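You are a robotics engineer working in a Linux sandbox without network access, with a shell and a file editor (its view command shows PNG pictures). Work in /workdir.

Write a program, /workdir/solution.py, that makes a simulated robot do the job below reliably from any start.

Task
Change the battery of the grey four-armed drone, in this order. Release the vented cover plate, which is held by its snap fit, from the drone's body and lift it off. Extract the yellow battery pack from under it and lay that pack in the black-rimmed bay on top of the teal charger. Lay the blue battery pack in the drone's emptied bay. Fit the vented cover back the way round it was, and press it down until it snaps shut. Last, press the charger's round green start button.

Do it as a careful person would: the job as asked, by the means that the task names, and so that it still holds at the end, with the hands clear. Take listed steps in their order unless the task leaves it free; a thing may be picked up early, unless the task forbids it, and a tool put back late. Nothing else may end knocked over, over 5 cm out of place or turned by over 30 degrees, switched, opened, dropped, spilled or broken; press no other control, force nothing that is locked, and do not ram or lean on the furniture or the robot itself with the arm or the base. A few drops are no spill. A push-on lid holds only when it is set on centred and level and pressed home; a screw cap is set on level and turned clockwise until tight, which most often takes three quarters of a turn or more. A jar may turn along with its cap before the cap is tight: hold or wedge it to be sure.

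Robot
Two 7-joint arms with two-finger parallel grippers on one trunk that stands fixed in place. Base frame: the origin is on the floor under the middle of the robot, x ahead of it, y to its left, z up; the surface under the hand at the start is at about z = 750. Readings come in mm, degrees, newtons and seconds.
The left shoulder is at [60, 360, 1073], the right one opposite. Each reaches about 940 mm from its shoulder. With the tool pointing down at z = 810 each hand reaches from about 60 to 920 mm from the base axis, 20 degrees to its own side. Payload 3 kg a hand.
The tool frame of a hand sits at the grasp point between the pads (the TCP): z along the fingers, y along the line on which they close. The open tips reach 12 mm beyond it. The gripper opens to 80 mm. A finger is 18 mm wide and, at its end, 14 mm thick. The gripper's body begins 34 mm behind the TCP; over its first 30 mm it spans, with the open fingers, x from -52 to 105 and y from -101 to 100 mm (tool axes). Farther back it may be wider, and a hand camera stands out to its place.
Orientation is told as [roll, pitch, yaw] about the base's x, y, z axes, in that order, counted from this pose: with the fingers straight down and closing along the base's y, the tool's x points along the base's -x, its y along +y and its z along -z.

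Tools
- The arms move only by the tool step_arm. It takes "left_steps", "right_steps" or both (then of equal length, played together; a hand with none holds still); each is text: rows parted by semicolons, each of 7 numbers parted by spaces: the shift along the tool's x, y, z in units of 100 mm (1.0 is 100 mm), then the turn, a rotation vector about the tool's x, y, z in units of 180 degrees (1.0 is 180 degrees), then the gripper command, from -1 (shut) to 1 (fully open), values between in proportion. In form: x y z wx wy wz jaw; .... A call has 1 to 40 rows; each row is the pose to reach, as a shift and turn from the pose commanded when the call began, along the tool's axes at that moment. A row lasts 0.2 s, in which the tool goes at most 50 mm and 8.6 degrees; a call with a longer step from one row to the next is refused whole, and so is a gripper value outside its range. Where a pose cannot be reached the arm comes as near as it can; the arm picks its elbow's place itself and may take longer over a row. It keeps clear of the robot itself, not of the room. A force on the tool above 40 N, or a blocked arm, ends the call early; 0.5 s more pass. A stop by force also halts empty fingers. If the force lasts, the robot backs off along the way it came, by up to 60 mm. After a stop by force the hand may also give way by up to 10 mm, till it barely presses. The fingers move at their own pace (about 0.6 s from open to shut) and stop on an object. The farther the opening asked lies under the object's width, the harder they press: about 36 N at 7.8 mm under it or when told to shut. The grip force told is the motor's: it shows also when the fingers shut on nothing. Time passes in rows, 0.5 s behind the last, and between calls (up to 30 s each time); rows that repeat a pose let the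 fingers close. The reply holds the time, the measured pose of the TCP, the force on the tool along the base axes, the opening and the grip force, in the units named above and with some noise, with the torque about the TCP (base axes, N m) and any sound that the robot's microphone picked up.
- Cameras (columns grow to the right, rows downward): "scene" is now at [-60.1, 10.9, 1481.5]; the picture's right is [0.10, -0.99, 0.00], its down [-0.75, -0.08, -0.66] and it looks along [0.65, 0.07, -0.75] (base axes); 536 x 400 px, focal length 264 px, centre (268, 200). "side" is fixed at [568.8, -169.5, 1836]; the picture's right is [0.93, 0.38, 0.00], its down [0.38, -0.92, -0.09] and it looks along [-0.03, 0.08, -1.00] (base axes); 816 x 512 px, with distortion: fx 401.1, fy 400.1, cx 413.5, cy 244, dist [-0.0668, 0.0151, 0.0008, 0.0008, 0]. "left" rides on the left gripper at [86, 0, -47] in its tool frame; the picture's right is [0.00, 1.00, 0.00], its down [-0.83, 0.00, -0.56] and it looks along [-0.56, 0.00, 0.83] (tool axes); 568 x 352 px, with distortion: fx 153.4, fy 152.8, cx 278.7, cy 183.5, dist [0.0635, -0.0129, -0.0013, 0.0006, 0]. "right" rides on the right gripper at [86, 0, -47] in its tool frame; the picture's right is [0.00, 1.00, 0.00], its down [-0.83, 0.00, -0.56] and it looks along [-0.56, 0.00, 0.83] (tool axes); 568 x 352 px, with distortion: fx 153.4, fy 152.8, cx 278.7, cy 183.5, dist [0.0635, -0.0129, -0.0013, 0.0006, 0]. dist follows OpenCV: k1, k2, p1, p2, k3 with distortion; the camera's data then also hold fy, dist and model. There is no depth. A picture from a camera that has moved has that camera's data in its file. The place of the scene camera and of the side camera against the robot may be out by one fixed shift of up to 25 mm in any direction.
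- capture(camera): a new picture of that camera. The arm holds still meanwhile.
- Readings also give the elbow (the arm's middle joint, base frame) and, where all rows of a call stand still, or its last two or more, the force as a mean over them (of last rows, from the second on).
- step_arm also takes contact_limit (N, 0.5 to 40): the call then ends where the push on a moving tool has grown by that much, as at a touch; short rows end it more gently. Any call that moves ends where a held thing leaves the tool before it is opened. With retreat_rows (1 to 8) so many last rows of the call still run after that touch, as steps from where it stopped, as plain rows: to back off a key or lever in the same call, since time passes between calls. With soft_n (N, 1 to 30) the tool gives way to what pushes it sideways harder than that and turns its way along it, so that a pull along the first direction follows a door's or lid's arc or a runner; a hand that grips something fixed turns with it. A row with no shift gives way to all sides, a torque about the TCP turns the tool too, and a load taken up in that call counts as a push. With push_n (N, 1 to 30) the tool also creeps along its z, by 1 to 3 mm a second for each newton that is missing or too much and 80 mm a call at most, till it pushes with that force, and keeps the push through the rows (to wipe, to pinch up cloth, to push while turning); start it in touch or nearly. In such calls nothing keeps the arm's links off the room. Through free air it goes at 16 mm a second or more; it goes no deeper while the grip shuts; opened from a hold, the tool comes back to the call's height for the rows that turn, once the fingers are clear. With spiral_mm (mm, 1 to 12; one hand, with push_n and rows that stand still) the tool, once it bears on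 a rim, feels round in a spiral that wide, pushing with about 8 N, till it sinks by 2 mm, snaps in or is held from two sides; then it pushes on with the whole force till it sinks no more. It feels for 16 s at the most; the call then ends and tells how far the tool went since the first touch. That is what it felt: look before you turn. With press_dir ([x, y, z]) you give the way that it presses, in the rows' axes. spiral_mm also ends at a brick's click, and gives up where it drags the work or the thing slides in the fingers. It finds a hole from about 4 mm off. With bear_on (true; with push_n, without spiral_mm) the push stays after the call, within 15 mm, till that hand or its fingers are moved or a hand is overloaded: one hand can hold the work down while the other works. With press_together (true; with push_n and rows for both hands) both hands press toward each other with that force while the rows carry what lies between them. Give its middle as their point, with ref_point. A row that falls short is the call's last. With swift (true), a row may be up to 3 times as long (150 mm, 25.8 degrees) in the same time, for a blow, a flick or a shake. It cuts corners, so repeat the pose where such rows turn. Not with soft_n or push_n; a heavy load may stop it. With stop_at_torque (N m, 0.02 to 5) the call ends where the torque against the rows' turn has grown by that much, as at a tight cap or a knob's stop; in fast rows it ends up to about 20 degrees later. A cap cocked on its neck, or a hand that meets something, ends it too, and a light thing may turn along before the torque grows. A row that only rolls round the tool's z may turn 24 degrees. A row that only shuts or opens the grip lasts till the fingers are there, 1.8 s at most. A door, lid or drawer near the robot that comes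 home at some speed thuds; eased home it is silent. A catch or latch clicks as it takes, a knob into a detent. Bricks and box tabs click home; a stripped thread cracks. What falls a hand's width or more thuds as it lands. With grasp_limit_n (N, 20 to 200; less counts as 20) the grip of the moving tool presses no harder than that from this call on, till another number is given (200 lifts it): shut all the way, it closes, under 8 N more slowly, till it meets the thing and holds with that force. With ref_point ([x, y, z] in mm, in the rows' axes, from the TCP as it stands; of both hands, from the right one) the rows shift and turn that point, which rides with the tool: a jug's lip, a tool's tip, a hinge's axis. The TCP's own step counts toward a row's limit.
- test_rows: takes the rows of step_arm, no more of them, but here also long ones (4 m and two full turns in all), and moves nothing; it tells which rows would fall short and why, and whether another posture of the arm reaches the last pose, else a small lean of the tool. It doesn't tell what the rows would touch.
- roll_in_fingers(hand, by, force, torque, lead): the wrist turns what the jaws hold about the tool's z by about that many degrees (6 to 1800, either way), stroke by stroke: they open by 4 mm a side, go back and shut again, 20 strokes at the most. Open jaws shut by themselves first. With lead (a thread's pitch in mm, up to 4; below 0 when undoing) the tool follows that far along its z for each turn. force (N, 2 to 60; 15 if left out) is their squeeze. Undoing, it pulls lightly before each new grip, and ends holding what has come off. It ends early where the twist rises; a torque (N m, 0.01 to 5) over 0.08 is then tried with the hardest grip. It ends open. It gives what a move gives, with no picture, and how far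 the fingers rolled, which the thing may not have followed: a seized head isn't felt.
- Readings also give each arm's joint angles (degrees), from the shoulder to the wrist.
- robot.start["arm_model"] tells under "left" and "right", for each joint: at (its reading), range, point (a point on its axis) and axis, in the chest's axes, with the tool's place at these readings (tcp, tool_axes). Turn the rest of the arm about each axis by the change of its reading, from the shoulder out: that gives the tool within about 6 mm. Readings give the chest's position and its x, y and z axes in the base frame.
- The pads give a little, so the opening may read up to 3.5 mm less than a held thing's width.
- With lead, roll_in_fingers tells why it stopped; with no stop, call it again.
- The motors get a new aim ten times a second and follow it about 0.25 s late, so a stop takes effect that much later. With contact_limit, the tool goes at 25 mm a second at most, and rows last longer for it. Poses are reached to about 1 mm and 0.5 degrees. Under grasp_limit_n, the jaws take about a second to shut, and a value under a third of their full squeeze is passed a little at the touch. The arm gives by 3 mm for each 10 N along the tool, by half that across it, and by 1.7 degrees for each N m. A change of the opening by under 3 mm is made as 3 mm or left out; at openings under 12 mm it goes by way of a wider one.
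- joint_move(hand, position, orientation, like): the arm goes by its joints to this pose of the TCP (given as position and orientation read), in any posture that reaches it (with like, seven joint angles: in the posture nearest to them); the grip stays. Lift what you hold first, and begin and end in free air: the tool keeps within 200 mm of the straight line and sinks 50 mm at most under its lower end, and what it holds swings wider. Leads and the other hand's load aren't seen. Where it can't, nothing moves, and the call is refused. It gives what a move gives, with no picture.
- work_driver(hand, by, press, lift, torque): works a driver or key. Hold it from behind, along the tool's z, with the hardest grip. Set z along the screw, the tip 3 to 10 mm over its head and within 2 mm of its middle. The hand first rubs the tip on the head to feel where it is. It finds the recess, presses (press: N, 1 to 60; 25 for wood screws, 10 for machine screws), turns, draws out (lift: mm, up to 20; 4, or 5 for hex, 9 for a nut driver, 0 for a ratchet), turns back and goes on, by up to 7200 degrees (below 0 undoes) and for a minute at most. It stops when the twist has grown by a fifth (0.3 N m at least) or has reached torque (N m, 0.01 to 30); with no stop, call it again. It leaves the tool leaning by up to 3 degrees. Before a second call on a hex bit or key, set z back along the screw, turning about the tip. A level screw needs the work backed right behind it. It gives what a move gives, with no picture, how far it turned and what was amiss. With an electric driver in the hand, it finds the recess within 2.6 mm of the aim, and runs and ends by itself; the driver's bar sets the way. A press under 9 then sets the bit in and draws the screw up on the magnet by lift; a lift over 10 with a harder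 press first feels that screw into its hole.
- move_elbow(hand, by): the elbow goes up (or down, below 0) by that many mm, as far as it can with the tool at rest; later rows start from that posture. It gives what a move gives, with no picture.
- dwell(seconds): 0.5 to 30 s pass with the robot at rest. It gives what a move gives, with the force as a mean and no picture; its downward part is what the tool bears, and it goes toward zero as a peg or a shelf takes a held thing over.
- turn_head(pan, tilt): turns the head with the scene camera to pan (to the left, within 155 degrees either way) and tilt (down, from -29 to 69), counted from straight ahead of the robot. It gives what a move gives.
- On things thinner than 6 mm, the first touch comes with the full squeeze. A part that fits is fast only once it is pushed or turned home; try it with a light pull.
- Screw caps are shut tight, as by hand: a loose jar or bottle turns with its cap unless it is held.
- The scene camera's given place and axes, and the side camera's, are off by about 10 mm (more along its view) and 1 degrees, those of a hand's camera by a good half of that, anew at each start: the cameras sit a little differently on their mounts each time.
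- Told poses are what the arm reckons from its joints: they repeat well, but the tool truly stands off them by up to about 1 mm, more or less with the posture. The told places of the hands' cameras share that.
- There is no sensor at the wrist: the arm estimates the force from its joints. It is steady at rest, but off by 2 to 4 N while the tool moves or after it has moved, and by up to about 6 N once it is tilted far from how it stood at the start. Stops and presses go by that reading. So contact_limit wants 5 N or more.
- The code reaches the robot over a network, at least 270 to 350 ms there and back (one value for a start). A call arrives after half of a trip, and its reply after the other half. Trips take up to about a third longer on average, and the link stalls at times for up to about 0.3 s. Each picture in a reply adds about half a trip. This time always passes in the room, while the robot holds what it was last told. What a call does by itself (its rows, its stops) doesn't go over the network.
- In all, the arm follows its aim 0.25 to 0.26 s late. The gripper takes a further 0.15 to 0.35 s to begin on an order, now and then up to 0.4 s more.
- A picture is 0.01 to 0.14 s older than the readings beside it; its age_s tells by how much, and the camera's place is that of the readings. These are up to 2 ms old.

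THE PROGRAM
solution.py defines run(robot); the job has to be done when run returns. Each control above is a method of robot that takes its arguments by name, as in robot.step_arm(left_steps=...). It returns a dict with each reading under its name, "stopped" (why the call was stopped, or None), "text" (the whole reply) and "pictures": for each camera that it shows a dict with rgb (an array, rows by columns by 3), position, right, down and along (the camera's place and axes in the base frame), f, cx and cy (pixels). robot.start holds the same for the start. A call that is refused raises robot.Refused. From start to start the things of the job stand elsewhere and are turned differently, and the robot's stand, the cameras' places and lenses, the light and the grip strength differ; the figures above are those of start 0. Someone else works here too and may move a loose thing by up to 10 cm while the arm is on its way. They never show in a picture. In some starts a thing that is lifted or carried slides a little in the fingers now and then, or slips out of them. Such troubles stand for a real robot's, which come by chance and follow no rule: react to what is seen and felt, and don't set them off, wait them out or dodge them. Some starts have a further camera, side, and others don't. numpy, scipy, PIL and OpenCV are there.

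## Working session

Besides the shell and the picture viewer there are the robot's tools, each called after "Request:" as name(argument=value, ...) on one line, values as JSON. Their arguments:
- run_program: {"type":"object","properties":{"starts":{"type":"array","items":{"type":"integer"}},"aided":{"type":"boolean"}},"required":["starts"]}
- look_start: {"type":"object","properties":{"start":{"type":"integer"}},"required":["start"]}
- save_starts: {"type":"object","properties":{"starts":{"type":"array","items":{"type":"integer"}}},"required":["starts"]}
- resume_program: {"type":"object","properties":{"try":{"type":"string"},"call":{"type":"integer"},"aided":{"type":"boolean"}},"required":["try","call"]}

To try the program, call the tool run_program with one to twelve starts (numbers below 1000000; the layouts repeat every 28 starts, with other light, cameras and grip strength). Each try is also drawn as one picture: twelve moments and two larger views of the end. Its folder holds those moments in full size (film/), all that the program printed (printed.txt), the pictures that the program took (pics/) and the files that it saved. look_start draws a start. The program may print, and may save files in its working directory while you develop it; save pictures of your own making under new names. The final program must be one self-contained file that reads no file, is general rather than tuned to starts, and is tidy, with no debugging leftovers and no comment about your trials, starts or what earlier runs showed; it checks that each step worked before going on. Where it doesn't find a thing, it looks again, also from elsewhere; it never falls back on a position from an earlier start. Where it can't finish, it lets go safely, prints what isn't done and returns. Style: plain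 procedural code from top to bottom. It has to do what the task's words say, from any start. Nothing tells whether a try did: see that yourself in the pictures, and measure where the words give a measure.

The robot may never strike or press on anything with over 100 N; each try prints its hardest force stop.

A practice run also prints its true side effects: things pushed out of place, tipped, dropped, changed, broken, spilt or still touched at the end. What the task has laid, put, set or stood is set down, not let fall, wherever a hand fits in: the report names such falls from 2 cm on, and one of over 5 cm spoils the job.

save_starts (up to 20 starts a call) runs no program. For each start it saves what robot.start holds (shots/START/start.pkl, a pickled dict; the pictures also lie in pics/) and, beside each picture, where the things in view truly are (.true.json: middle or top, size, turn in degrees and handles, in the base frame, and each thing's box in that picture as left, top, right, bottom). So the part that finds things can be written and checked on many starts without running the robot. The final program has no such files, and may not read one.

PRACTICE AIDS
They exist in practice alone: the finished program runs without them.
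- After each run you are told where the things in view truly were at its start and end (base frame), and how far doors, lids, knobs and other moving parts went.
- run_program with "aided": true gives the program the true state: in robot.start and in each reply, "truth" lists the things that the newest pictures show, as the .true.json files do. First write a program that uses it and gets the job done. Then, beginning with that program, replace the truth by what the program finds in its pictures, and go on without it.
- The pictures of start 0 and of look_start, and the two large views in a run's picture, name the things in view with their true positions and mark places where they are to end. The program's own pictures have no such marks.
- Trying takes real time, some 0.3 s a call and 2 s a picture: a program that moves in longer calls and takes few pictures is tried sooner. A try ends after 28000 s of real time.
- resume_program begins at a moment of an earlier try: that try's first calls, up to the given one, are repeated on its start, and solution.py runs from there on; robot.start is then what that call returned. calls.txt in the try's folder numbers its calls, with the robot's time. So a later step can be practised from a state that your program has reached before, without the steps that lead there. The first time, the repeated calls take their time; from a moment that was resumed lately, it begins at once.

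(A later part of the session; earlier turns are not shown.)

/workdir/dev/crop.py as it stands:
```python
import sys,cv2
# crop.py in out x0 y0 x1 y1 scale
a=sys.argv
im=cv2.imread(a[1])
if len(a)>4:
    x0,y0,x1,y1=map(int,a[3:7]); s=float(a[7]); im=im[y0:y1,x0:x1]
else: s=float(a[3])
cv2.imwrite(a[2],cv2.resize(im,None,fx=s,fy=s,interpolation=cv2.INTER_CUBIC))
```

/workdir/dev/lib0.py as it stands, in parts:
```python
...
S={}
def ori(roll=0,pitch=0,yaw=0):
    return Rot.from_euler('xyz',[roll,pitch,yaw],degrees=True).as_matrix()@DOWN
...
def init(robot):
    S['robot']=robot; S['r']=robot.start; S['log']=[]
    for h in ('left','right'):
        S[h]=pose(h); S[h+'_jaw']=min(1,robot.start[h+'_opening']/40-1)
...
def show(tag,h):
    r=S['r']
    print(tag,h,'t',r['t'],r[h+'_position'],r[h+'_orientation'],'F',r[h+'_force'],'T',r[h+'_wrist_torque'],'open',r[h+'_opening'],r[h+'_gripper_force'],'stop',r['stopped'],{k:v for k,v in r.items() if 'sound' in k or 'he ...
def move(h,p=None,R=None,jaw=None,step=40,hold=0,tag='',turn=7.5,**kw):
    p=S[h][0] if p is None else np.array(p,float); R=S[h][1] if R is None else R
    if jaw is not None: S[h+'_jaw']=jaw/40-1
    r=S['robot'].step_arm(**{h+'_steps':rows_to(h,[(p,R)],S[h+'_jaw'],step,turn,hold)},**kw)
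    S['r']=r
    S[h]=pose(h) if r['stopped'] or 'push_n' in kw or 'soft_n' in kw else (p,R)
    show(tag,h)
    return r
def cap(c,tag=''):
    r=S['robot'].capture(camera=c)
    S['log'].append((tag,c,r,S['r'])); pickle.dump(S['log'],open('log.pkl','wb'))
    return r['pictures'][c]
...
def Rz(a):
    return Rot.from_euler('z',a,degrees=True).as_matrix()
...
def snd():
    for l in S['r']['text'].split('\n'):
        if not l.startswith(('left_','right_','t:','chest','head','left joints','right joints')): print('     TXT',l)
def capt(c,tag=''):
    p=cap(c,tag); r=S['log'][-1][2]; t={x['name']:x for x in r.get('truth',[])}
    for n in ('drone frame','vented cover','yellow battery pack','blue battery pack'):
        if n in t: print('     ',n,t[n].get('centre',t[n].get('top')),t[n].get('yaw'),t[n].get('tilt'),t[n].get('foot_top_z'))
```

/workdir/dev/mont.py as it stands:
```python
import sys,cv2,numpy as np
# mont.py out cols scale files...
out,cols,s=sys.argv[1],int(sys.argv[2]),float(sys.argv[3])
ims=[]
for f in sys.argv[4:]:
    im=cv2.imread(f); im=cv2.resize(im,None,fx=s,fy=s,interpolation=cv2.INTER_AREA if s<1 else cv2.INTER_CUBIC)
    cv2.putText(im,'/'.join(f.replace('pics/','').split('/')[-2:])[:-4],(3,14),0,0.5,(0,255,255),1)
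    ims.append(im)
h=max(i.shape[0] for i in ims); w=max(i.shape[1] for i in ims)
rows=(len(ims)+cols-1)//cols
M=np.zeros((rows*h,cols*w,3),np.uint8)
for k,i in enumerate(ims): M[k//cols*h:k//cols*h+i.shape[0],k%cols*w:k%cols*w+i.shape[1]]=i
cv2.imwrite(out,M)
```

View /workdir/v/a.png

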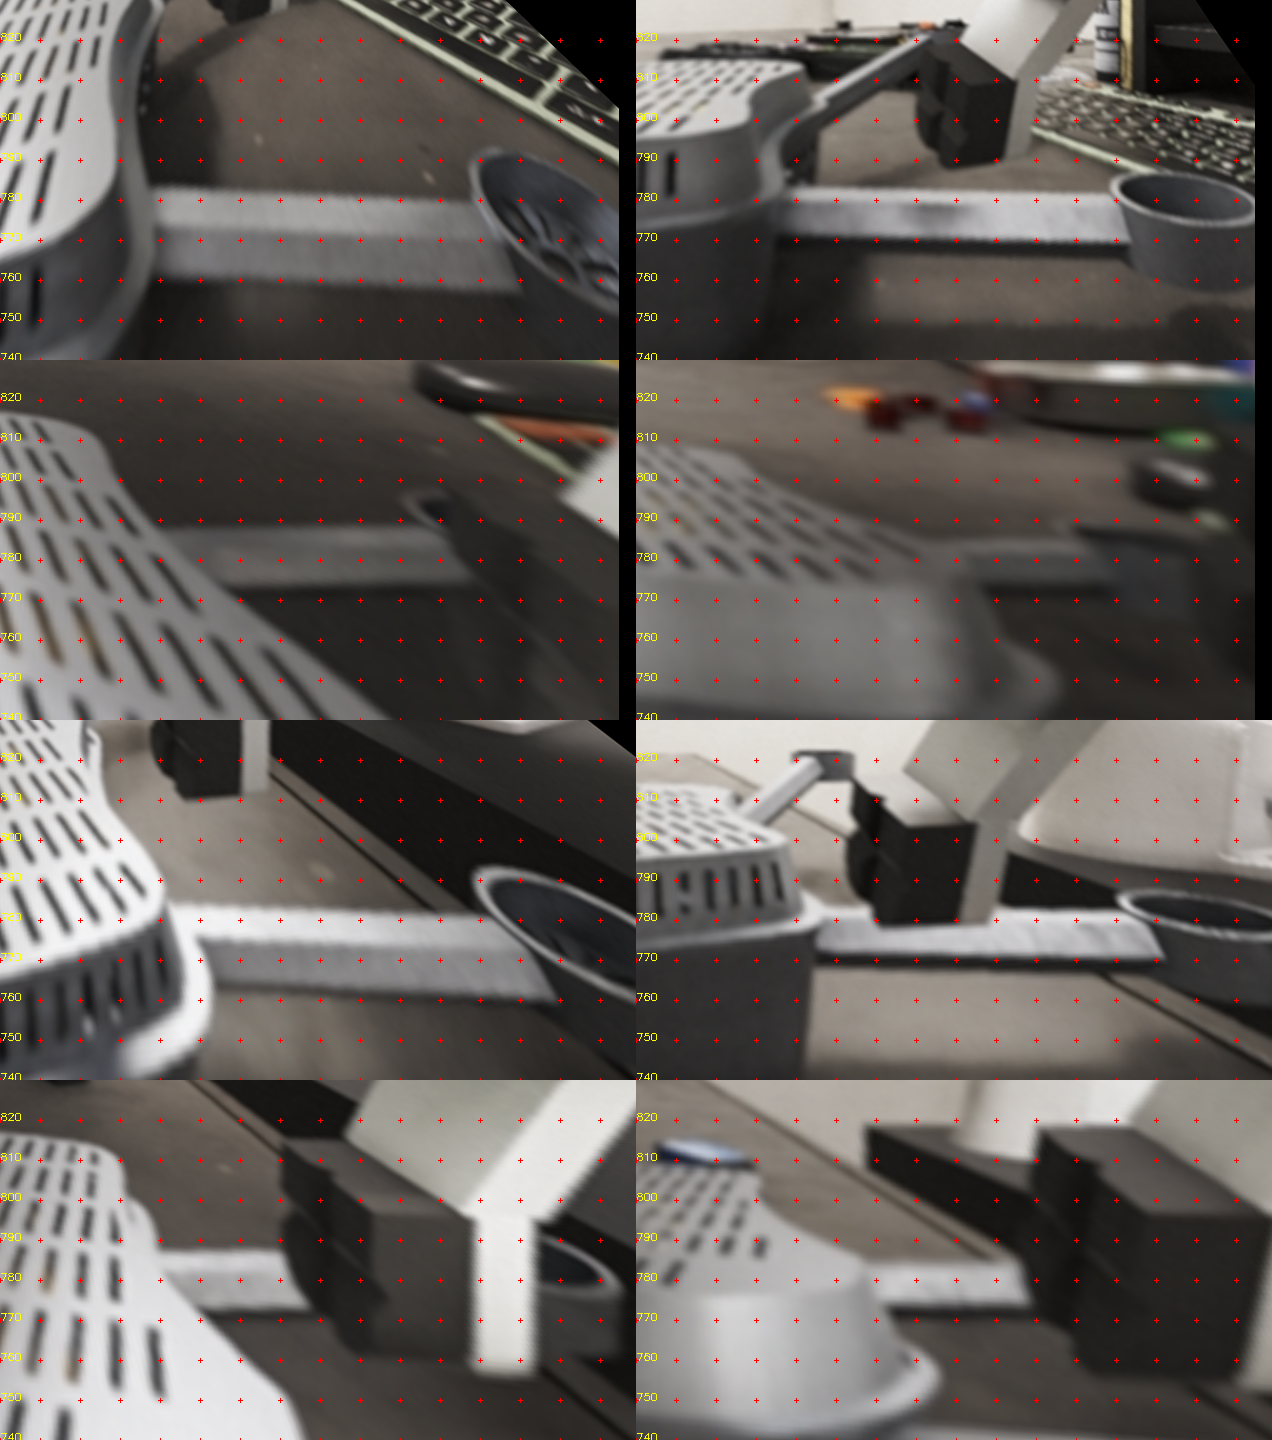

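```bash
cd /workdir; cat > dev/e3.py <<'E'
def run(robot):
    init(robot)
    C=np.array([415,169,0.]); D=Rz(-102)
    g=C+D@[17,-2.5,0]
    k=C+D@[74.5,-126,0]
    move('left',g+[0,0,860],ori(0,0,-104)); capt('left')
    move('right',k+[-20,-150,950],ori(0,-18,6)); print(S['r']["right joints allow a turn about the tool's z of"])
    move('right',k+[-20,0,840],ori(0,-18,6),jaw=60); snd(); capt('right'); cap('scene'); cap('side')
    move('left',g+[0,0,806],hold=1); snd()
    move('left',g+[0,0,795],step=5,contact_limit=6,hold=2); snd(); capt('left')
    move('left',jaw=0,hold=3); snd(); capt('left')
    move('right',k+[0,0,778],step=10,contact_limit=6); snd(); capt('right')
    move('right',jaw=0,hold=3); snd(); capt('right'); cap('scene'); cap('side')
    for z in (797,799,801,803,805,808,811,815,820):
        move('left',g+[0,0,z],step=2,hold=3); snd(); show('','right')
    capt('left'); capt('right'); cap('scene')
E
cat dev/lib0.py dev/e3.py > solution.py
```

```text
(no output)
```

Request:
run_program(starts=[0], aided=true)

```text
start 0: the program ran to its end; ended at 42 s after 30 calls; force stops 0; side effects: drone frame is still touched; drone frame/cap is still touched; picture: runs/005_start0/film.png
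truly, at the start (base frame, mm): drone frame middle [415.0, 187.0, 780.0], turned -90.0 degrees; yellow battery pack middle [415.0, 169.0, 790.0], turned -90.0 degrees; charger bay top [862.0, -344.0, 780.0], turned -90.0 degrees; blue battery pack middle [359.0, -134.0, 760.0], turned 113.0 degrees; drone battery bay top [415.0, 169.0, 753.0], turned -102.0 degrees; charger start button middle [796.0, -420.0, 782.0], slid to -0.0 (shut 0.0, open 2.0); vented cover middle [419.0, 170.0, 796.0], turned -90.0 degrees; space key middle [615.0, 167.0, 755.0], slid to -0.0 (shut 0.0, open 1.0); left alt key middle [612.0, 236.0, 755.0], slid to -0.0 (shut 0.0, open 1.0); letter v key middle [632.0, 196.0, 756.0], slid to -0.0 (shut 0.0, open 1.0); letter b key middle [632.0, 177.0, 756.0], slid to -0.0 (shut 0.0, open 1.0); letter c key middle [631.0, 214.0, 756.0], slid to -0.0 (shut 0.0, open 1.0); letter n key middle [633.0, 159.0, 756.0], slid to -0.0 (shut 0.0, open 1.0); letter x key middle [630.0, 233.0, 756.0], slid to -0.0 (shut 0.0, open 1.0); function key middle [611.0, 262.0, 755.0], slid to -0.0 (shut 0.0, open 1.0); letter m key middle [634.0, 140.0, 756.0], slid to -0.0 (shut 0.0, open 1.0)
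truly, at the end (base frame, mm): drone frame middle [415.0, 185.0, 787.0], turned -91.0 degrees; yellow battery pack middle [414.0, 167.0, 797.0], turned -92.0 degrees; charger bay top [862.0, -344.0, 780.0], turned -90.0 degrees; blue battery pack middle [359.0, -134.0, 760.0], turned 113.0 degrees; charger start button middle [796.0, -420.0, 782.0], slid to -0.0 (shut 0.0, open 2.0); vented cover middle [420.0, 172.0, 821.0], turned -93.0 degrees; space key middle [615.0, 167.0, 755.0], slid to -0.0 (shut 0.0, open 1.0); right alt key middle [617.0, 98.0, 755.0], slid to -0.0 (shut 0.0, open 1.0); left alt key middle [612.0, 236.0, 755.0], slid to -0.0 (shut 0.0, open 1.0); menu key middle [618.0, 73.0, 755.0], slid to -0.0 (shut 0.0, open 1.0); letter n key middle [633.0, 159.0, 756.0], slid to -0.0 (shut 0.0, open 1.0); letter b key middle [632.0, 177.0, 756.0], slid to -0.0 (shut 0.0, open 1.0); letter m key middle [634.0, 140.0, 756.0], slid to -0.0 (shut 0.0, open 1.0); letter v key middle [632.0, 196.0, 756.0], slid to -0.0 (shut 0.0, open 1.0); comma key middle [634.0, 122.0, 756.0], slid to -0.0 (shut 0.0, open 1.0); function key middle [611.0, 262.0, 755.0], slid to -0.0 (shut 0.0, open 1.0)
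truly, parts that move: charger start button slides from 0 (shut) to 2 (open) mm: -0 at the start, -0 to -0 on the way, -0 at the end; space key slides from 0 (shut) to 1 (open) mm: -0 at the start, -0 to -0 on the way, -0 at the end; left alt key slides from 0 (shut) to 1 (open) mm: -0 at the start, -0 to -0 on the way, -0 at the end; letter v key slides from 0 (shut) to 1 (open) mm: -0 at the start, -0 to -0 on the way, -0 at the end; letter b key slides from 0 (shut) to 1 (open) mm: -0 at the start, -0 to -0 on the way, -0 at the end; letter c key slides from 0 (shut) to 1 (open) mm: -0 at the start, -0 to -0 on the way, -0 at the end; letter n key slides from 0 (shut) to 1 (open) mm: -0 at the start, -0 to -0 on the way, -0 at the end; letter x key slides from 0 (shut) to 1 (open) mm: -0 at the start, -0 to -0 on the way, -0 at the end
] T [0.0, -0.17, 0.77] open 70.6 35.0 stop None {}
 right t 28.3 [276.0, 125.0, 779.9] [0.3, -18.3, 6.2] F [-0.6, 6.4, 1.4] T [0.11, -0.1, 0.0] open 32.4 36.0 stop None {}
 left t 30.0 [408.9, 151.4, 800.6] [0.8, -0.1, -102.4] F [-1.7, -8.2, -8.2] T [-0.05, -0.86, 0.79] open 70.6 35.1 stop None {}
 right t 30.0 [276.2, 125.2, 780.6] [0.6, -18.2, 6.2] F [-0.4, 5.0, 2.9] T [0.34, 0.28, -0.02] open 32.4 36.0 stop None {}
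 left t 31.6 [408.6, 151.5, 802.0] [1.0, -0.1, -102.5] F [0.0, -10.1, -9.9] T [0.26, -0.38, 0.89] open 70.3 35.1 stop None {}
 right t 31.6 [276.2, 125.4, 781.1] [0.7, -18.2, 6.1] F [-0.5, 6.4, 3.0] T [0.16, -0.16, 0.05] open 32.4 36.1 stop None {}
 left t 33.2 [408.5, 151.6, 804.3] [0.7, -0.2, -102.8] F [-0.7, -8.9, -9.7] T [0.17, -0.3, 0.76] open 70.6 35.2 stop None {'heard': 'pop'}
     TXT heard: pop
 right t 33.2 [276.2, 125.2, 780.8] [0.7, -18.5, 6.3] F [0.0, 6.5, 2.2] T [0.14, -0.19, 0.2] open 32.4 35.9 stop None {'heard': 'pop'}
 left t 35.1 [408.4, 151.3, 806.4] [0.6, -0.2, -102.9] F [-2.3, -8.3, -11.0] T [0.06, -0.51, 0.56] open 70.6 35.3 stop None {}
 right t 35.1 [276.2, 125.4, 780.7] [0.7, -18.5, 6.1] F [0.6, 6.6, 2.3] T [0.09, -0.04, 0.04] open 32.4 35.5 stop None {}
 left t 36.9 [409.4, 152.6, 810.9] [0.0, 0.1, -103.9] F [-1.5, -3.7, -2.4] T [0.29, -0.17, -0.13] open 70.1 33.9 stop None {}
 right t 36.9 [276.2, 121.9, 777.2] [0.0, -17.8, 6.0] F [0.8, -0.1, -2.1] T [0.07, 0.44, -0.02] open 32.4 35.7 stop None {}
 left t 38.7 [409.0, 152.5, 814.8] [0.0, 0.0, -103.9] F [-0.8, -1.7, -1.0] T [0.15, 0.0, -0.05] open 69.8 33.7 stop None {}
 right t 38.7 [276.0, 122.3, 777.5] [0.1, -17.6, 6.0] F [-0.1, 0.8, -1.8] T [-0.04, 0.39, -0.02] open 32.4 35.8 stop None {}
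 left t 40.7 [409.1, 152.6, 819.9] [0.0, 0.0, -103.9] F [-1.5, -2.7, -3.3] T [0.21, -0.12, -0.03] open 69.8 33.4 stop None {}
 right t 40.7 [276.0, 122.3, 777.5] [0.1, -17.6, 6.0] F [-0.1, 0.8, -1.9] T [-0.05, 0.39, -0.04] open 32.4 35.4 stop None {}
      drone frame [415.0, 185.0, 788.0] -91.0 3 [749.0, 826.0]
      vented cover [420.0, 172.0, 821.0] -93.0 2 [810.0, 832.0]
      yellow battery pack [414.0, 167.0, 797.0] -92.0 3 [786.0, 808.0]
      blue battery pack [359.0, -134.0, 760.0] 113.0 0 [750.0, 770.0]
      drone frame [415.0, 185.0, 787.0] -91.0 3 [749.0, 826.0]
      vented cover [420.0, 172.0, 821.0] -93.0 2 [810.0, 832.0]
      yellow battery pack [414.0, 167.0, 797.0] -92.0 3 [786.0, 808.0]
      blue battery pack [359.0, -134.0, 760.0] 113.0 0 [750.0, 770.0]
```

```bash
cd /workdir; R=$(ls -d runs/* | tail -1); echo $R; grep -v "^      [b]" $R/printed.txt; ls $R/pics/*.png
```

```text
runs/005_start0
 left t 3.5 [408.9, 152.4, 860.1] [0.0, 0.2, -104.1] F [1.1, 0.1, -1.1] T [-0.15, 0.14, 0.07] open 79.9 0.0 stop None {}
      drone frame [415.0, 187.0, 780.0] -90.0 0 [750.0, 811.0]
      vented cover [419.0, 170.0, 796.0] -90.0 0 [787.0, 804.0]
      yellow battery pack [415.0, 169.0, 790.0] -90.0 0 [780.0, 800.0]
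 right t 6.8 [255.8, -28.1, 949.7] [0.0, -17.8, 5.9] F [0.2, 2.1, -0.3] T [-0.25, 0.35, -0.11] open 79.9 0.1 stop None {}
[100.0, -300.0]
 right t 8.9 [255.9, 122.2, 840.5] [-0.2, -18.1, 5.9] F [1.8, 1.6, -0.5] T [-0.19, 0.29, -0.09] open 60.0 0.1 stop None {}
      drone frame [415.0, 187.0, 780.0] -90.0 0 [750.0, 811.0]
      vented cover [419.0, 170.0, 796.0] -90.0 0 [787.0, 804.0]
      yellow battery pack [415.0, 169.0, 790.0] -90.0 0 [780.0, 800.0]
 left t 12.7 [408.8, 153.0, 806.0] [0.0, 0.1, -103.9] F [-1.7, -1.5, -0.2] T [0.06, -0.28, -0.02] open 79.9 0.1 stop None {}
 left t 14.6 [408.6, 152.8, 795.1] [0.0, 0.1, -103.9] F [-0.1, -1.2, 1.1] T [0.13, 0.03, 0.07] open 79.9 0.0 stop None {}
      drone frame [415.0, 187.0, 780.0] -90.0 0 [750.0, 811.0]
      vented cover [419.0, 170.0, 796.0] -90.0 0 [787.0, 804.0]
      yellow battery pack [415.0, 169.0, 790.0] -90.0 0 [780.0, 800.0]
 left t 17.0 [409.0, 152.8, 795.1] [0.0, 0.0, -103.9] F [1.2, -0.9, 1.0] T [0.03, 0.04, -0.02] open 70.6 35.8 stop None {}
      drone frame [417.0, 189.0, 780.0] -93.0 0 [750.0, 811.0]
      vented cover [420.0, 172.0, 796.0] -93.0 0 [787.0, 804.0]
      yellow battery pack [416.0, 172.0, 790.0] -94.0 0 [780.0, 800.0]
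 right t 20.9 [276.2, 122.4, 777.4] [-0.1, -18.1, 6.0] F [-1.3, 1.7, -1.2] T [-0.18, 0.13, -0.01] open 60.0 0.1 stop None {}
      drone frame [416.0, 189.0, 780.0] -93.0 0 [750.0, 811.0]
      vented cover [420.0, 172.0, 796.0] -93.0 0 [787.0, 804.0]
      yellow battery pack [415.0, 172.0, 790.0] -94.0 0 [780.0, 800.0]
 right t 23.5 [276.3, 124.6, 778.4] [0.2, -18.0, 6.3] F [0.0, 8.0, -0.2] T [-0.1, 0.4, 0.01] open 32.4 36.3 stop None {}
      drone frame [415.0, 187.0, 781.0] -91.0 0 [749.0, 812.0]
      vented cover [420.0, 171.0, 796.0] -91.0 0 [787.0, 805.0]
      yellow battery pack [415.0, 170.0, 790.0] -92.0 0 [780.0, 801.0]
 left t 26.6 [408.7, 151.1, 796.5] [0.1, -0.1, -102.3] F [-0.3, -7.7, -2.2] T [0.04, 0.07, 0.83] open 70.6 34.7 stop None {}
 right t 26.6 [276.2, 124.8, 778.8] [0.2, -18.1, 6.3] F [-0.2, 7.1, 0.1] T [-0.12, 0.15, -0.08] open 32.4 36.0 stop None {}
 left t 28.3 [408.9, 151.3, 798.2] [0.4, -0.1, -102.4] F [-0.9, -8.2, -5.9] T [0.0, -0.17, 0.77] open 70.6 35.0 stop None {}
 right t 28.3 [276.0, 125.0, 779.9] [0.3, -18.3, 6.2] F [-0.6, 6.4, 1.4] T [0.11, -0.1, 0.0] open 32.4 36.0 stop None {}
 left t 30.0 [408.9, 151.4, 800.6] [0.8, -0.1, -102.4] F [-1.7, -8.2, -8.2] T [-0.05, -0.86, 0.79] open 70.6 35.1 stop None {}
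 right t 30.0 [276.2, 125.2, 780.6] [0.6, -18.2, 6.2] F [-0.4, 5.0, 2.9] T [0.34, 0.28, -0.02] open 32.4 36.0 stop None {}
 left t 31.6 [408.6, 151.5, 802.0] [1.0, -0.1, -102.5] F [0.0, -10.1, -9.9] T [0.26, -0.38, 0.89] open 70.3 35.1 stop None {}
 right t 31.6 [276.2, 125.4, 781.1] [0.7, -18.2, 6.1] F [-0.5, 6.4, 3.0] T [0.16, -0.16, 0.05] open 32.4 36.1 stop None {}
 left t 33.2 [408.5, 151.6, 804.3] [0.7, -0.2, -102.8] F [-0.7, -8.9, -9.7] T [0.17, -0.3, 0.76] open 70.6 35.2 stop None {'heard': 'pop'}
     TXT heard: pop
 right t 33.2 [276.2, 125.2, 780.8] [0.7, -18.5, 6.3] F [0.0, 6.5, 2.2] T [0.14, -0.19, 0.2] open 32.4 35.9 stop None {'heard': 'pop'}
 left t 35.1 [408.4, 151.3, 806.4] [0.6, -0.2, -102.9] F [-2.3, -8.3, -11.0] T [0.06, -0.51, 0.56] open 70.6 35.3 stop None {}
 right t 35.1 [276.2, 125.4, 780.7] [0.7, -18.5, 6.1] F [0.6, 6.6, 2.3] T [0.09, -0.04, 0.04] open 32.4 35.5 stop None {}
 left t 36.9 [409.4, 152.6, 810.9] [0.0, 0.1, -103.9] F [-1.5, -3.7, -2.4] T [0.29, -0.17, -0.13] open 70.1 33.9 stop None {}
 right t 36.9 [276.2, 121.9, 777.2] [0.0, -17.8, 6.0] F [0.8, -0.1, -2.1] T [0.07, 0.44, -0.02] open 32.4 35.7 stop None {}
 left t 38.7 [409.0, 152.5, 814.8] [0.0, 0.0, -103.9] F [-0.8, -1.7, -1.0] T [0.15, 0.0, -0.05] open 69.8 33.7 stop None {}
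 right t 38.7 [276.0, 122.3, 777.5] [0.1, -17.6, 6.0] F [-0.1, 0.8, -1.8] T [-0.04, 0.39, -0.02] open 32.4 35.8 stop None {}
 left t 40.7 [409.1, 152.6, 819.9] [0.0, 0.0, -103.9] F [-1.5, -2.7, -3.3] T [0.21, -0.12, -0.03] open 69.8 33.4 stop None {}
 right t 40.7 [276.0, 122.3, 777.5] [0.1, -17.6, 6.0] F [-0.1, 0.8, -1.9] T [-0.05, 0.39, -0.04] open 32.4 35.4 stop None {}
      drone frame [415.0, 185.0, 788.0] -91.0 3 [749.0, 826.0]
      vented cover [420.0, 172.0, 821.0] -93.0 2 [810.0, 832.0]
      yellow battery pack [414.0, 167.0, 797.0] -92.0 3 [786.0, 808.0]
      drone frame [415.0, 185.0, 787.0] -91.0 3 [749.0, 826.0]
      vented cover [420.0, 172.0, 821.0] -93.0 2 [810.0, 832.0]
      yellow battery pack [414.0, 167.0, 797.0] -92.0 3 [786.0, 808.0]
runs/005_start0/pics/000_left.png
runs/005_start0/pics/000_right.png
runs/005_start0/pics/000_scene.png
runs/005_start0/pics/000_side.png
runs/005_start0/pics/002_left.png
runs/005_start0/pics/006_right.png
runs/005_start0/pics/007_scene.png
runs/005_start0/pics/008_side.png
runs/005_start0/pics/011_left.png
runs/005_start0/pics/014_left.png
runs/005_start0/pics/017_right.png
runs/005_start0/pics/019_right.png
runs/005_start0/pics/020_scene.png
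runs/005_start0/pics/021_side.png
runs/005_start0/pics/034_left.png
runs/005_start0/pics/035_right.png
runs/005_start0/pics/036_scene.png
```

```bash
cd /workdir; P=runs/005_start0/pics; python3 dev/crop.py $P/021_side.png v/t1.png 260 20 544 196 2; python3 dev/crop.py $P/020_scene.png v/t2.png 100 110 384 286 2;  python3 dev/mont.py v/a.png 2 1.5 $P/{006_right,019_right,034_left,035_right}.png v/t1.png v/t2.png; tail -3 runs/005_start0/calls.txt
cat > dev/e4.py <<'E'
def run(robot):
    init(robot); S['left_jaw']=-1; S['right_jaw']=-1
    C=np.array([415,169,0.]); D=Rz(-102)
    move('left',S['left'][0]+[0,0,40]); 
    move('right',jaw=60,hold=2); snd(); capt('right')
    move('right',S['right'][0]+[0,0,80]); 
    move('left',[400,420,900]); capt('left')
    move('right',[350,100,900],ori(0,0,0)); 
    move('right',C+[30,0,850],ori(0,0,0),jaw=80); capt('right')
    move('right',C+[55,0,835],ori(0,34,0)); capt('right')
    move('right',C+[0,0,850],ori(0,0,0))
    move('right',C+D@[-30,0,835],ori(0,0,78)); capt('right')
    move('right',C+D@[-50,0,835],ori(0,25,78)); capt('right')
    move('right',C+D@[20,0,825],ori(0,0,78)); capt('right')
    move('right',C+D@[20,0,850],ori(0,0,0))
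    move('right',C+D@[20,0,835],ori(0,0,-102)); capt('right')
    move('right',C+D@[0,20,835],ori(0,0,-192)); capt('right')
    move('right',C+D@[0,-20,835],ori(0,0,-192)); capt('right')
E
cat dev/lib0.py dev/e4.py > solution.py
```

```text
28 41.0 s capture
29 41.5 s capture
30 42.0 s capture
```

View /workdir/v/a.png

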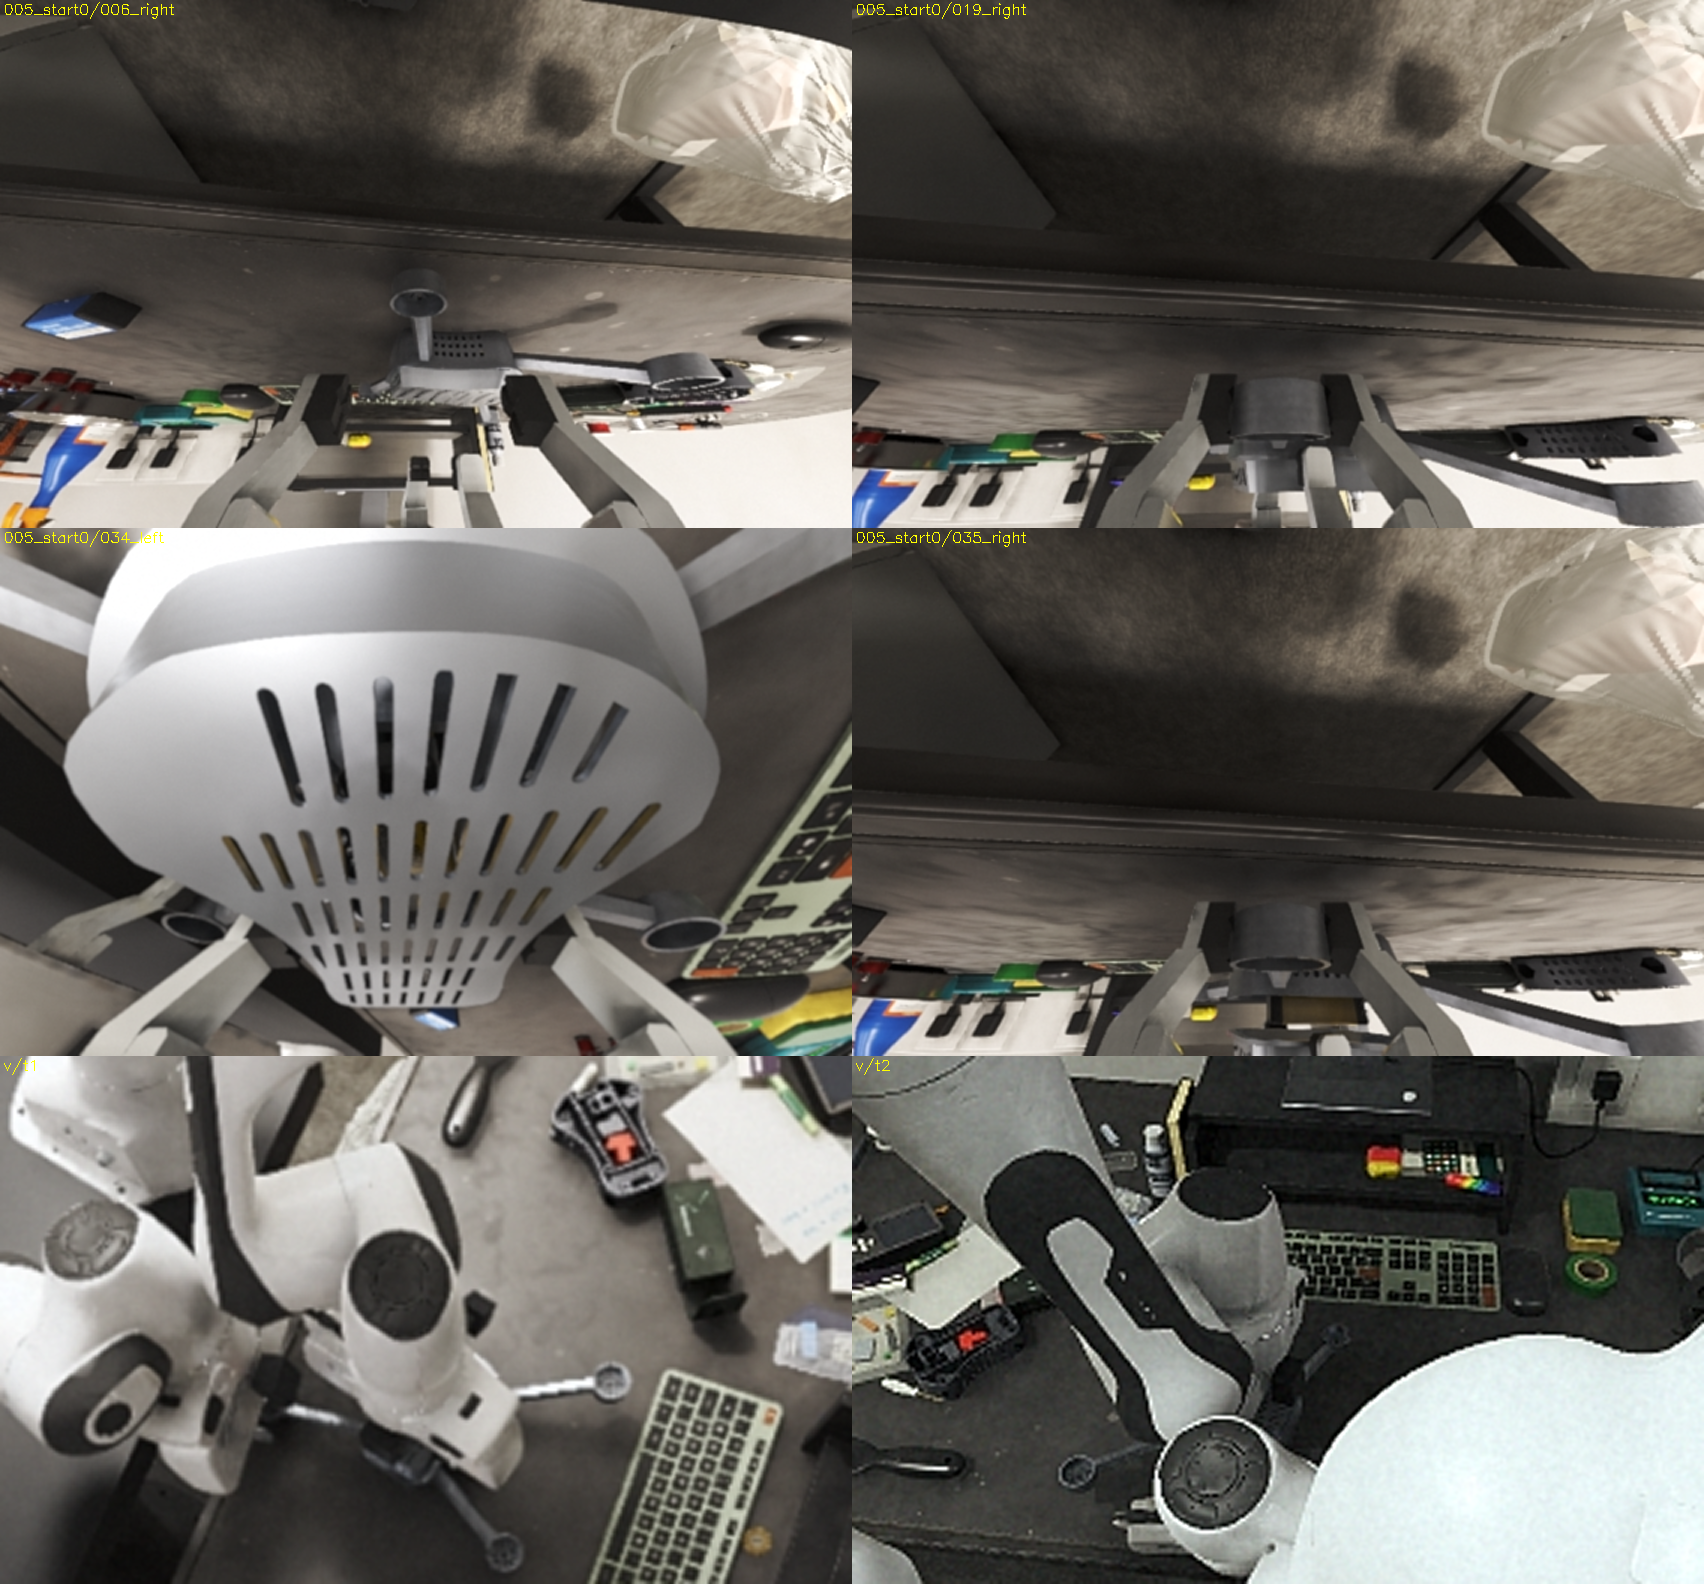

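Request:
resume_program(try="005_start0", call=27, aided=true)

```text
start 0: the program ran to its end; ended at 75 s after 25 calls; force stops 1, the hardest at 40 N; side effects: none; picture: runs/006_start0/film.png
truly, at the start (base frame, mm): drone frame middle [415.0, 187.0, 780.0], turned -90.0 degrees; yellow battery pack middle [415.0, 169.0, 790.0], turned -90.0 degrees; charger bay top [862.0, -344.0, 780.0], turned -90.0 degrees; blue battery pack middle [359.0, -134.0, 760.0], turned 113.0 degrees; drone battery bay top [415.0, 169.0, 753.0], turned -102.0 degrees; charger start button middle [796.0, -420.0, 782.0], slid to -0.0 (shut 0.0, open 2.0); vented cover middle [419.0, 170.0, 796.0], turned -90.0 degrees; space key middle [615.0, 167.0, 755.0], slid to -0.0 (shut 0.0, open 1.0); left alt key middle [612.0, 236.0, 755.0], slid to -0.0 (shut 0.0, open 1.0); letter v key middle [632.0, 196.0, 756.0], slid to -0.0 (shut 0.0, open 1.0); letter b key middle [632.0, 177.0, 756.0], slid to -0.0 (shut 0.0, open 1.0); letter c key middle [631.0, 214.0, 756.0], slid to -0.0 (shut 0.0, open 1.0); letter n key middle [633.0, 159.0, 756.0], slid to -0.0 (shut 0.0, open 1.0); letter x key middle [630.0, 233.0, 756.0], slid to -0.0 (shut 0.0, open 1.0); function key middle [611.0, 262.0, 755.0], slid to -0.0 (shut 0.0, open 1.0); letter m key middle [634.0, 140.0, 756.0], slid to -0.0 (shut 0.0, open 1.0)
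truly, at the end (base frame, mm): drone frame middle [417.0, 185.0, 780.0], turned -92.0 degrees; yellow battery pack middle [419.0, 168.0, 790.0], turned -93.0 degrees; charger bay top [862.0, -344.0, 780.0], turned -90.0 degrees; blue battery pack middle [359.0, -134.0, 760.0], turned 113.0 degrees; drone battery bay top [417.0, 167.0, 753.0], turned -104.0 degrees; charger start button middle [796.0, -420.0, 782.0], slid to -0.0 (shut 0.0, open 2.0); vented cover middle [426.0, 183.0, 795.0], turned -93.0 degrees; printed socket block middle [448.0, 515.0, 767.0], turned -90.0 degrees; spare drone shell middle [472.0, 489.0, 765.0], turned -90.0 degrees; red printed clip middle [480.0, 485.0, 763.0], turned -90.0 degrees; grey printed clip middle [464.0, 503.0, 762.0], turned -90.0 degrees; plastic spatula middle [328.0, 522.0, 761.0], turned 91.0 degrees; small screwdriver middle [416.0, 526.0, 754.0], turned -103.0 degrees; nylon belt pouch middle [576.0, 435.0, 766.0], turned -56.0 degrees; right alt key middle [617.0, 98.0, 755.0], slid to -0.0 (shut 0.0, open 1.0); menu key middle [618.0, 73.0, 755.0], slid to -0.0 (shut 0.0, open 1.0)
truly, parts that move: charger start button slides from 0 (shut) to 2 (open) mm: -0 at the start, -0 to -0 on the way, -0 at the end; space key slides from 0 (shut) to 1 (open) mm: -0 at the start, -0 to -0 on the way, -0 at the end; left alt key slides from 0 (shut) to 1 (open) mm: -0 at the start, -0 to -0 on the way, -0 at the end; letter v key slides from 0 (shut) to 1 (open) mm: -0 at the start, -0 to -0 on the way, -0 at the end; letter b key slides from 0 (shut) to 1 (open) mm: -0 at the start, -0 to -0 on the way, -0 at the end; letter c key slides from 0 (shut) to 1 (open) mm: -0 at the start, -0 to -0 on the way, -0 at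 the end; letter n key slides from 0 (shut) to 1 (open) mm: -0 at the start, -0 to -0 on the way, -0 at the end; letter x key slides from 0 (shut) to 1 (open) mm: -0 at the start, -0 to -0 on the way, -0 at the end
.9 0.0 stop None {}
 right t 58.0 [420.7, 198.0, 834.5] [-0.1, 0.3, 78.3] F [0.0, 0.2, -0.8] T [-0.04, 0.15, -0.05] open 79.9 0.0 stop None {}
      drone frame [417.0, 185.0, 780.0] -92.0 0 [750.0, 811.0]
      vented cover [426.0, 183.0, 795.0] -93.0 0 [787.0, 804.0]
      yellow battery pack [419.0, 168.0, 790.0] -93.0 0 [780.0, 800.0]
      blue battery pack [359.0, -134.0, 760.0] 113.0 0 [750.0, 770.0]
 right t 59.6 [421.9, 203.5, 834.7] [0.1, 7.4, 78.1] F [-0.1, 0.7, -1.5] T [-0.06, 0.03, -0.23] open 79.9 0.0 stop None {}
      drone frame [417.0, 185.0, 780.0] -92.0 0 [750.0, 811.0]
      vented cover [426.0, 183.0, 795.0] -93.0 0 [787.0, 804.0]
      yellow battery pack [419.0, 168.0, 790.0] -93.0 0 [780.0, 800.0]
      blue battery pack [359.0, -134.0, 760.0] 113.0 0 [750.0, 770.0]
 right t 61.9 [409.1, 140.7, 803.4] [0.0, -17.9, 78.4] F [-0.7, -1.6, -1.2] T [0.13, 0.2, -0.05] open 79.9 0.0 stop None {}
      drone frame [417.0, 185.0, 780.0] -92.0 0 [750.0, 811.0]
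      vented cover [426.0, 183.0, 795.0] -93.0 0 [787.0, 804.0]
      yellow battery pack [419.0, 168.0, 790.0] -93.0 0 [780.0, 800.0]
      blue battery pack [359.0, -134.0, 760.0] 113.0 0 [750.0, 770.0]
 right t 65.4 [407.3, 134.1, 828.3] [17.2, -3.6, -0.4] F [-0.3, 0.2, 0.7] T [-0.03, 0.23, -0.04] open 79.9 0.1 stop None {}
 right t 69.1 [408.3, 138.2, 813.7] [-0.2, 17.7, -101.9] F [-0.8, 0.9, 0.4] T [-0.03, 0.21, -0.18] open 79.9 0.0 stop None {}
      drone frame [417.0, 185.0, 780.0] -92.0 0 [750.0, 811.0]
      vented cover [426.0, 183.0, 795.0] -93.0 0 [787.0, 804.0]
      yellow battery pack [419.0, 168.0, 790.0] -93.0 0 [780.0, 800.0]
      blue battery pack [359.0, -134.0, 760.0] 113.0 0 [750.0, 770.0]
 right t 71.7 [413.7, 140.3, 814.2] [-5.5, 16.8, -120.4] F [-1.2, -0.5, 0.9] T [0.09, -0.01, -0.21] open 79.9 0.0 stop None {}
      drone frame [417.0, 185.0, 780.0] -92.0 0 [750.0, 811.0]
      vented cover [426.0, 183.0, 795.0] -93.0 0 [787.0, 804.0]
      yellow battery pack [419.0, 168.0, 790.0] -93.0 0 [780.0, 800.0]
      blue battery pack [359.0, -134.0, 760.0] 113.0 0 [750.0, 770.0]
 right t 74.1 [394.2, 108.6, 802.6] [-5.5, 16.8, -120.3] F [0.0, -2.2, -1.2] T [0.25, 0.09, 0.03] open 79.9 0.1 stop None {}
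      drone frame [417.0, 185.0, 780.0] -92.0 0 [750.0, 811.0]
      vented cover [426.0, 183.0, 795.0] -93.0 0 [787.0, 804.0]
      yellow battery pack [419.0, 168.0, 790.0] -93.0 0 [780.0, 800.0]
      blue battery pack [359.0, -134.0, 760.0] 113.0 0 [750.0, 770.0]
```

```bash
cd /workdir; R=runs/006_start0; grep -v "^      [b]" $R/printed.txt | head -40
```

```text
 left t 41.7 [409.8, 153.4, 859.3] [0.0, 0.0, -103.9] F [-0.4, -1.2, -2.2] T [0.08, -0.08, 0.01] open 71.5 0.0 stop None {}
 right t 42.5 [275.9, 122.7, 778.1] [0.0, -17.7, 6.0] F [0.8, 1.2, -0.1] T [-0.07, 0.16, -0.13] open 37.9 3.7 stop stopped in row 1 (left hand): the held thing left the tool; the commanded pose is now the measured one {}
     TXT stopped in row 1 (left hand): the held thing left the tool; the commanded pose is now the measured one
      drone frame [417.0, 185.0, 780.0] -91.0 0 [750.0, 811.0]
      vented cover [421.0, 177.0, 795.0] -93.0 0 [787.0, 803.0]
      yellow battery pack [419.0, 167.0, 790.0] -92.0 0 [780.0, 800.0]
 right t 44.0 [276.3, 122.6, 803.0] [0.0, -17.7, 6.0] F [-0.1, 2.0, 0.2] T [-0.17, 0.2, -0.03] open 60.2 0.0 stop None {}
 left t 46.3 [399.9, 420.4, 900.8] [0.1, -0.2, -104.0] F [0.5, -3.1, -1.7] T [0.19, 0.08, -0.04] open 0.0 26.7 stop None {}
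      drone frame [417.0, 185.0, 780.0] -91.0 0 [750.0, 811.0]
      vented cover [421.0, 177.0, 795.0] -93.0 0 [787.0, 803.0]
      yellow battery pack [419.0, 167.0, 790.0] -92.0 0 [780.0, 800.0]
 right t 48.3 [350.6, 100.0, 845.1] [0.2, 0.2, 0.0] F [-1.3, 0.9, 0.0] T [-0.05, 0.12, 0.06] open 60.2 0.1 stop None {}
 right t 50.0 [411.6, 147.1, 815.2] [0.3, 0.1, 0.0] F [0.9, -2.4, 3.2] T [0.15, 0.28, -0.01] open 79.7 0.1 stop stopped in row 4 (right hand): the force on the tool passed its limit at 40 N (the readings are from after the stop); the commanded pose is now the measured one {}
      drone frame [417.0, 185.0, 780.0] -92.0 0 [750.0, 811.0]
      vented cover [426.0, 183.0, 795.0] -93.0 0 [787.0, 804.0]
      yellow battery pack [419.0, 168.0, 790.0] -93.0 0 [780.0, 800.0]
 right t 52.5 [469.4, 168.6, 834.2] [-0.4, 34.1, 0.1] F [-1.3, -0.7, 0.7] T [-0.06, -0.02, -0.21] open 79.9 0.2 stop None {}
      drone frame [417.0, 185.0, 780.0] -92.0 0 [750.0, 811.0]
      vented cover [426.0, 183.0, 795.0] -93.0 0 [787.0, 804.0]
      yellow battery pack [419.0, 168.0, 790.0] -93.0 0 [780.0, 800.0]
 right t 54.8 [415.1, 169.1, 849.6] [0.0, 0.1, 0.1] F [-0.6, 0.4, -0.2] T [-0.08, 0.09, -0.08] open 79.9 0.0 stop None {}
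 right t 58.0 [420.7, 198.0, 834.5] [-0.1, 0.3, 78.3] F [0.0, 0.2, -0.8] T [-0.04, 0.15, -0.05] open 79.9 0.0 stop None {}
      drone frame [417.0, 185.0, 780.0] -92.0 0 [750.0, 811.0]
      vented cover [426.0, 183.0, 795.0] -93.0 0 [787.0, 804.0]
      yellow battery pack [419.0, 168.0, 790.0] -93.0 0 [780.0, 800.0]
 right t 59.6 [421.9, 203.5, 834.7] [0.1, 7.4, 78.1] F [-0.1, 0.7, -1.5] T [-0.06, 0.03, -0.23] open 79.9 0.0 stop None {}
      drone frame [417.0, 185.0, 780.0] -92.0 0 [750.0, 811.0]
      vented cover [426.0, 183.0, 795.0] -93.0 0 [787.0, 804.0]
      yellow battery pack [419.0, 168.0, 790.0] -93.0 0 [780.0, 800.0]
 right t 61.9 [409.1, 140.7, 803.4] [0.0, -17.9, 78.4] F [-0.7, -1.6, -1.2] T [0.13, 0.2, -0.05] open 79.9 0.0 stop None {}
      drone frame [417.0, 185.0, 780.0] -92.0 0 [750.0, 811.0]
      vented cover [426.0, 183.0, 795.0] -93.0 0 [787.0, 804.0]
      yellow battery pack [419.0, 168.0, 790.0] -93.0 0 [780.0, 800.0]
 right t 65.4 [407.3, 134.1, 828.3] [17.2, -3.6, -0.4] F [-0.3, 0.2, 0.7] T [-0.03, 0.23, -0.04] open 79.9 0.1 stop None {}
 right t 69.1 [408.3, 138.2, 813.7] [-0.2, 17.7, -101.9] F [-0.8, 0.9, 0.4] T [-0.03, 0.21, -0.18] open 79.9 0.0 stop None {}
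      drone frame [417.0, 185.0, 780.0] -92.0 0 [750.0, 811.0]
      vented cover [426.0, 183.0, 795.0] -93.0 0 [787.0, 804.0]
      yellow battery pack [419.0, 168.0, 790.0] -93.0 0 [780.0, 800.0]
 right t 71.7 [413.7, 140.3, 814.2] [-5.5, 16.8, -120.4] F [-1.2, -0.5, 0.9] T [0.09, -0.01, -0.21] open 79.9 0.0 stop None {}
      drone frame [417.0, 185.0, 780.0] -92.0 0 [750.0, 811.0]
```

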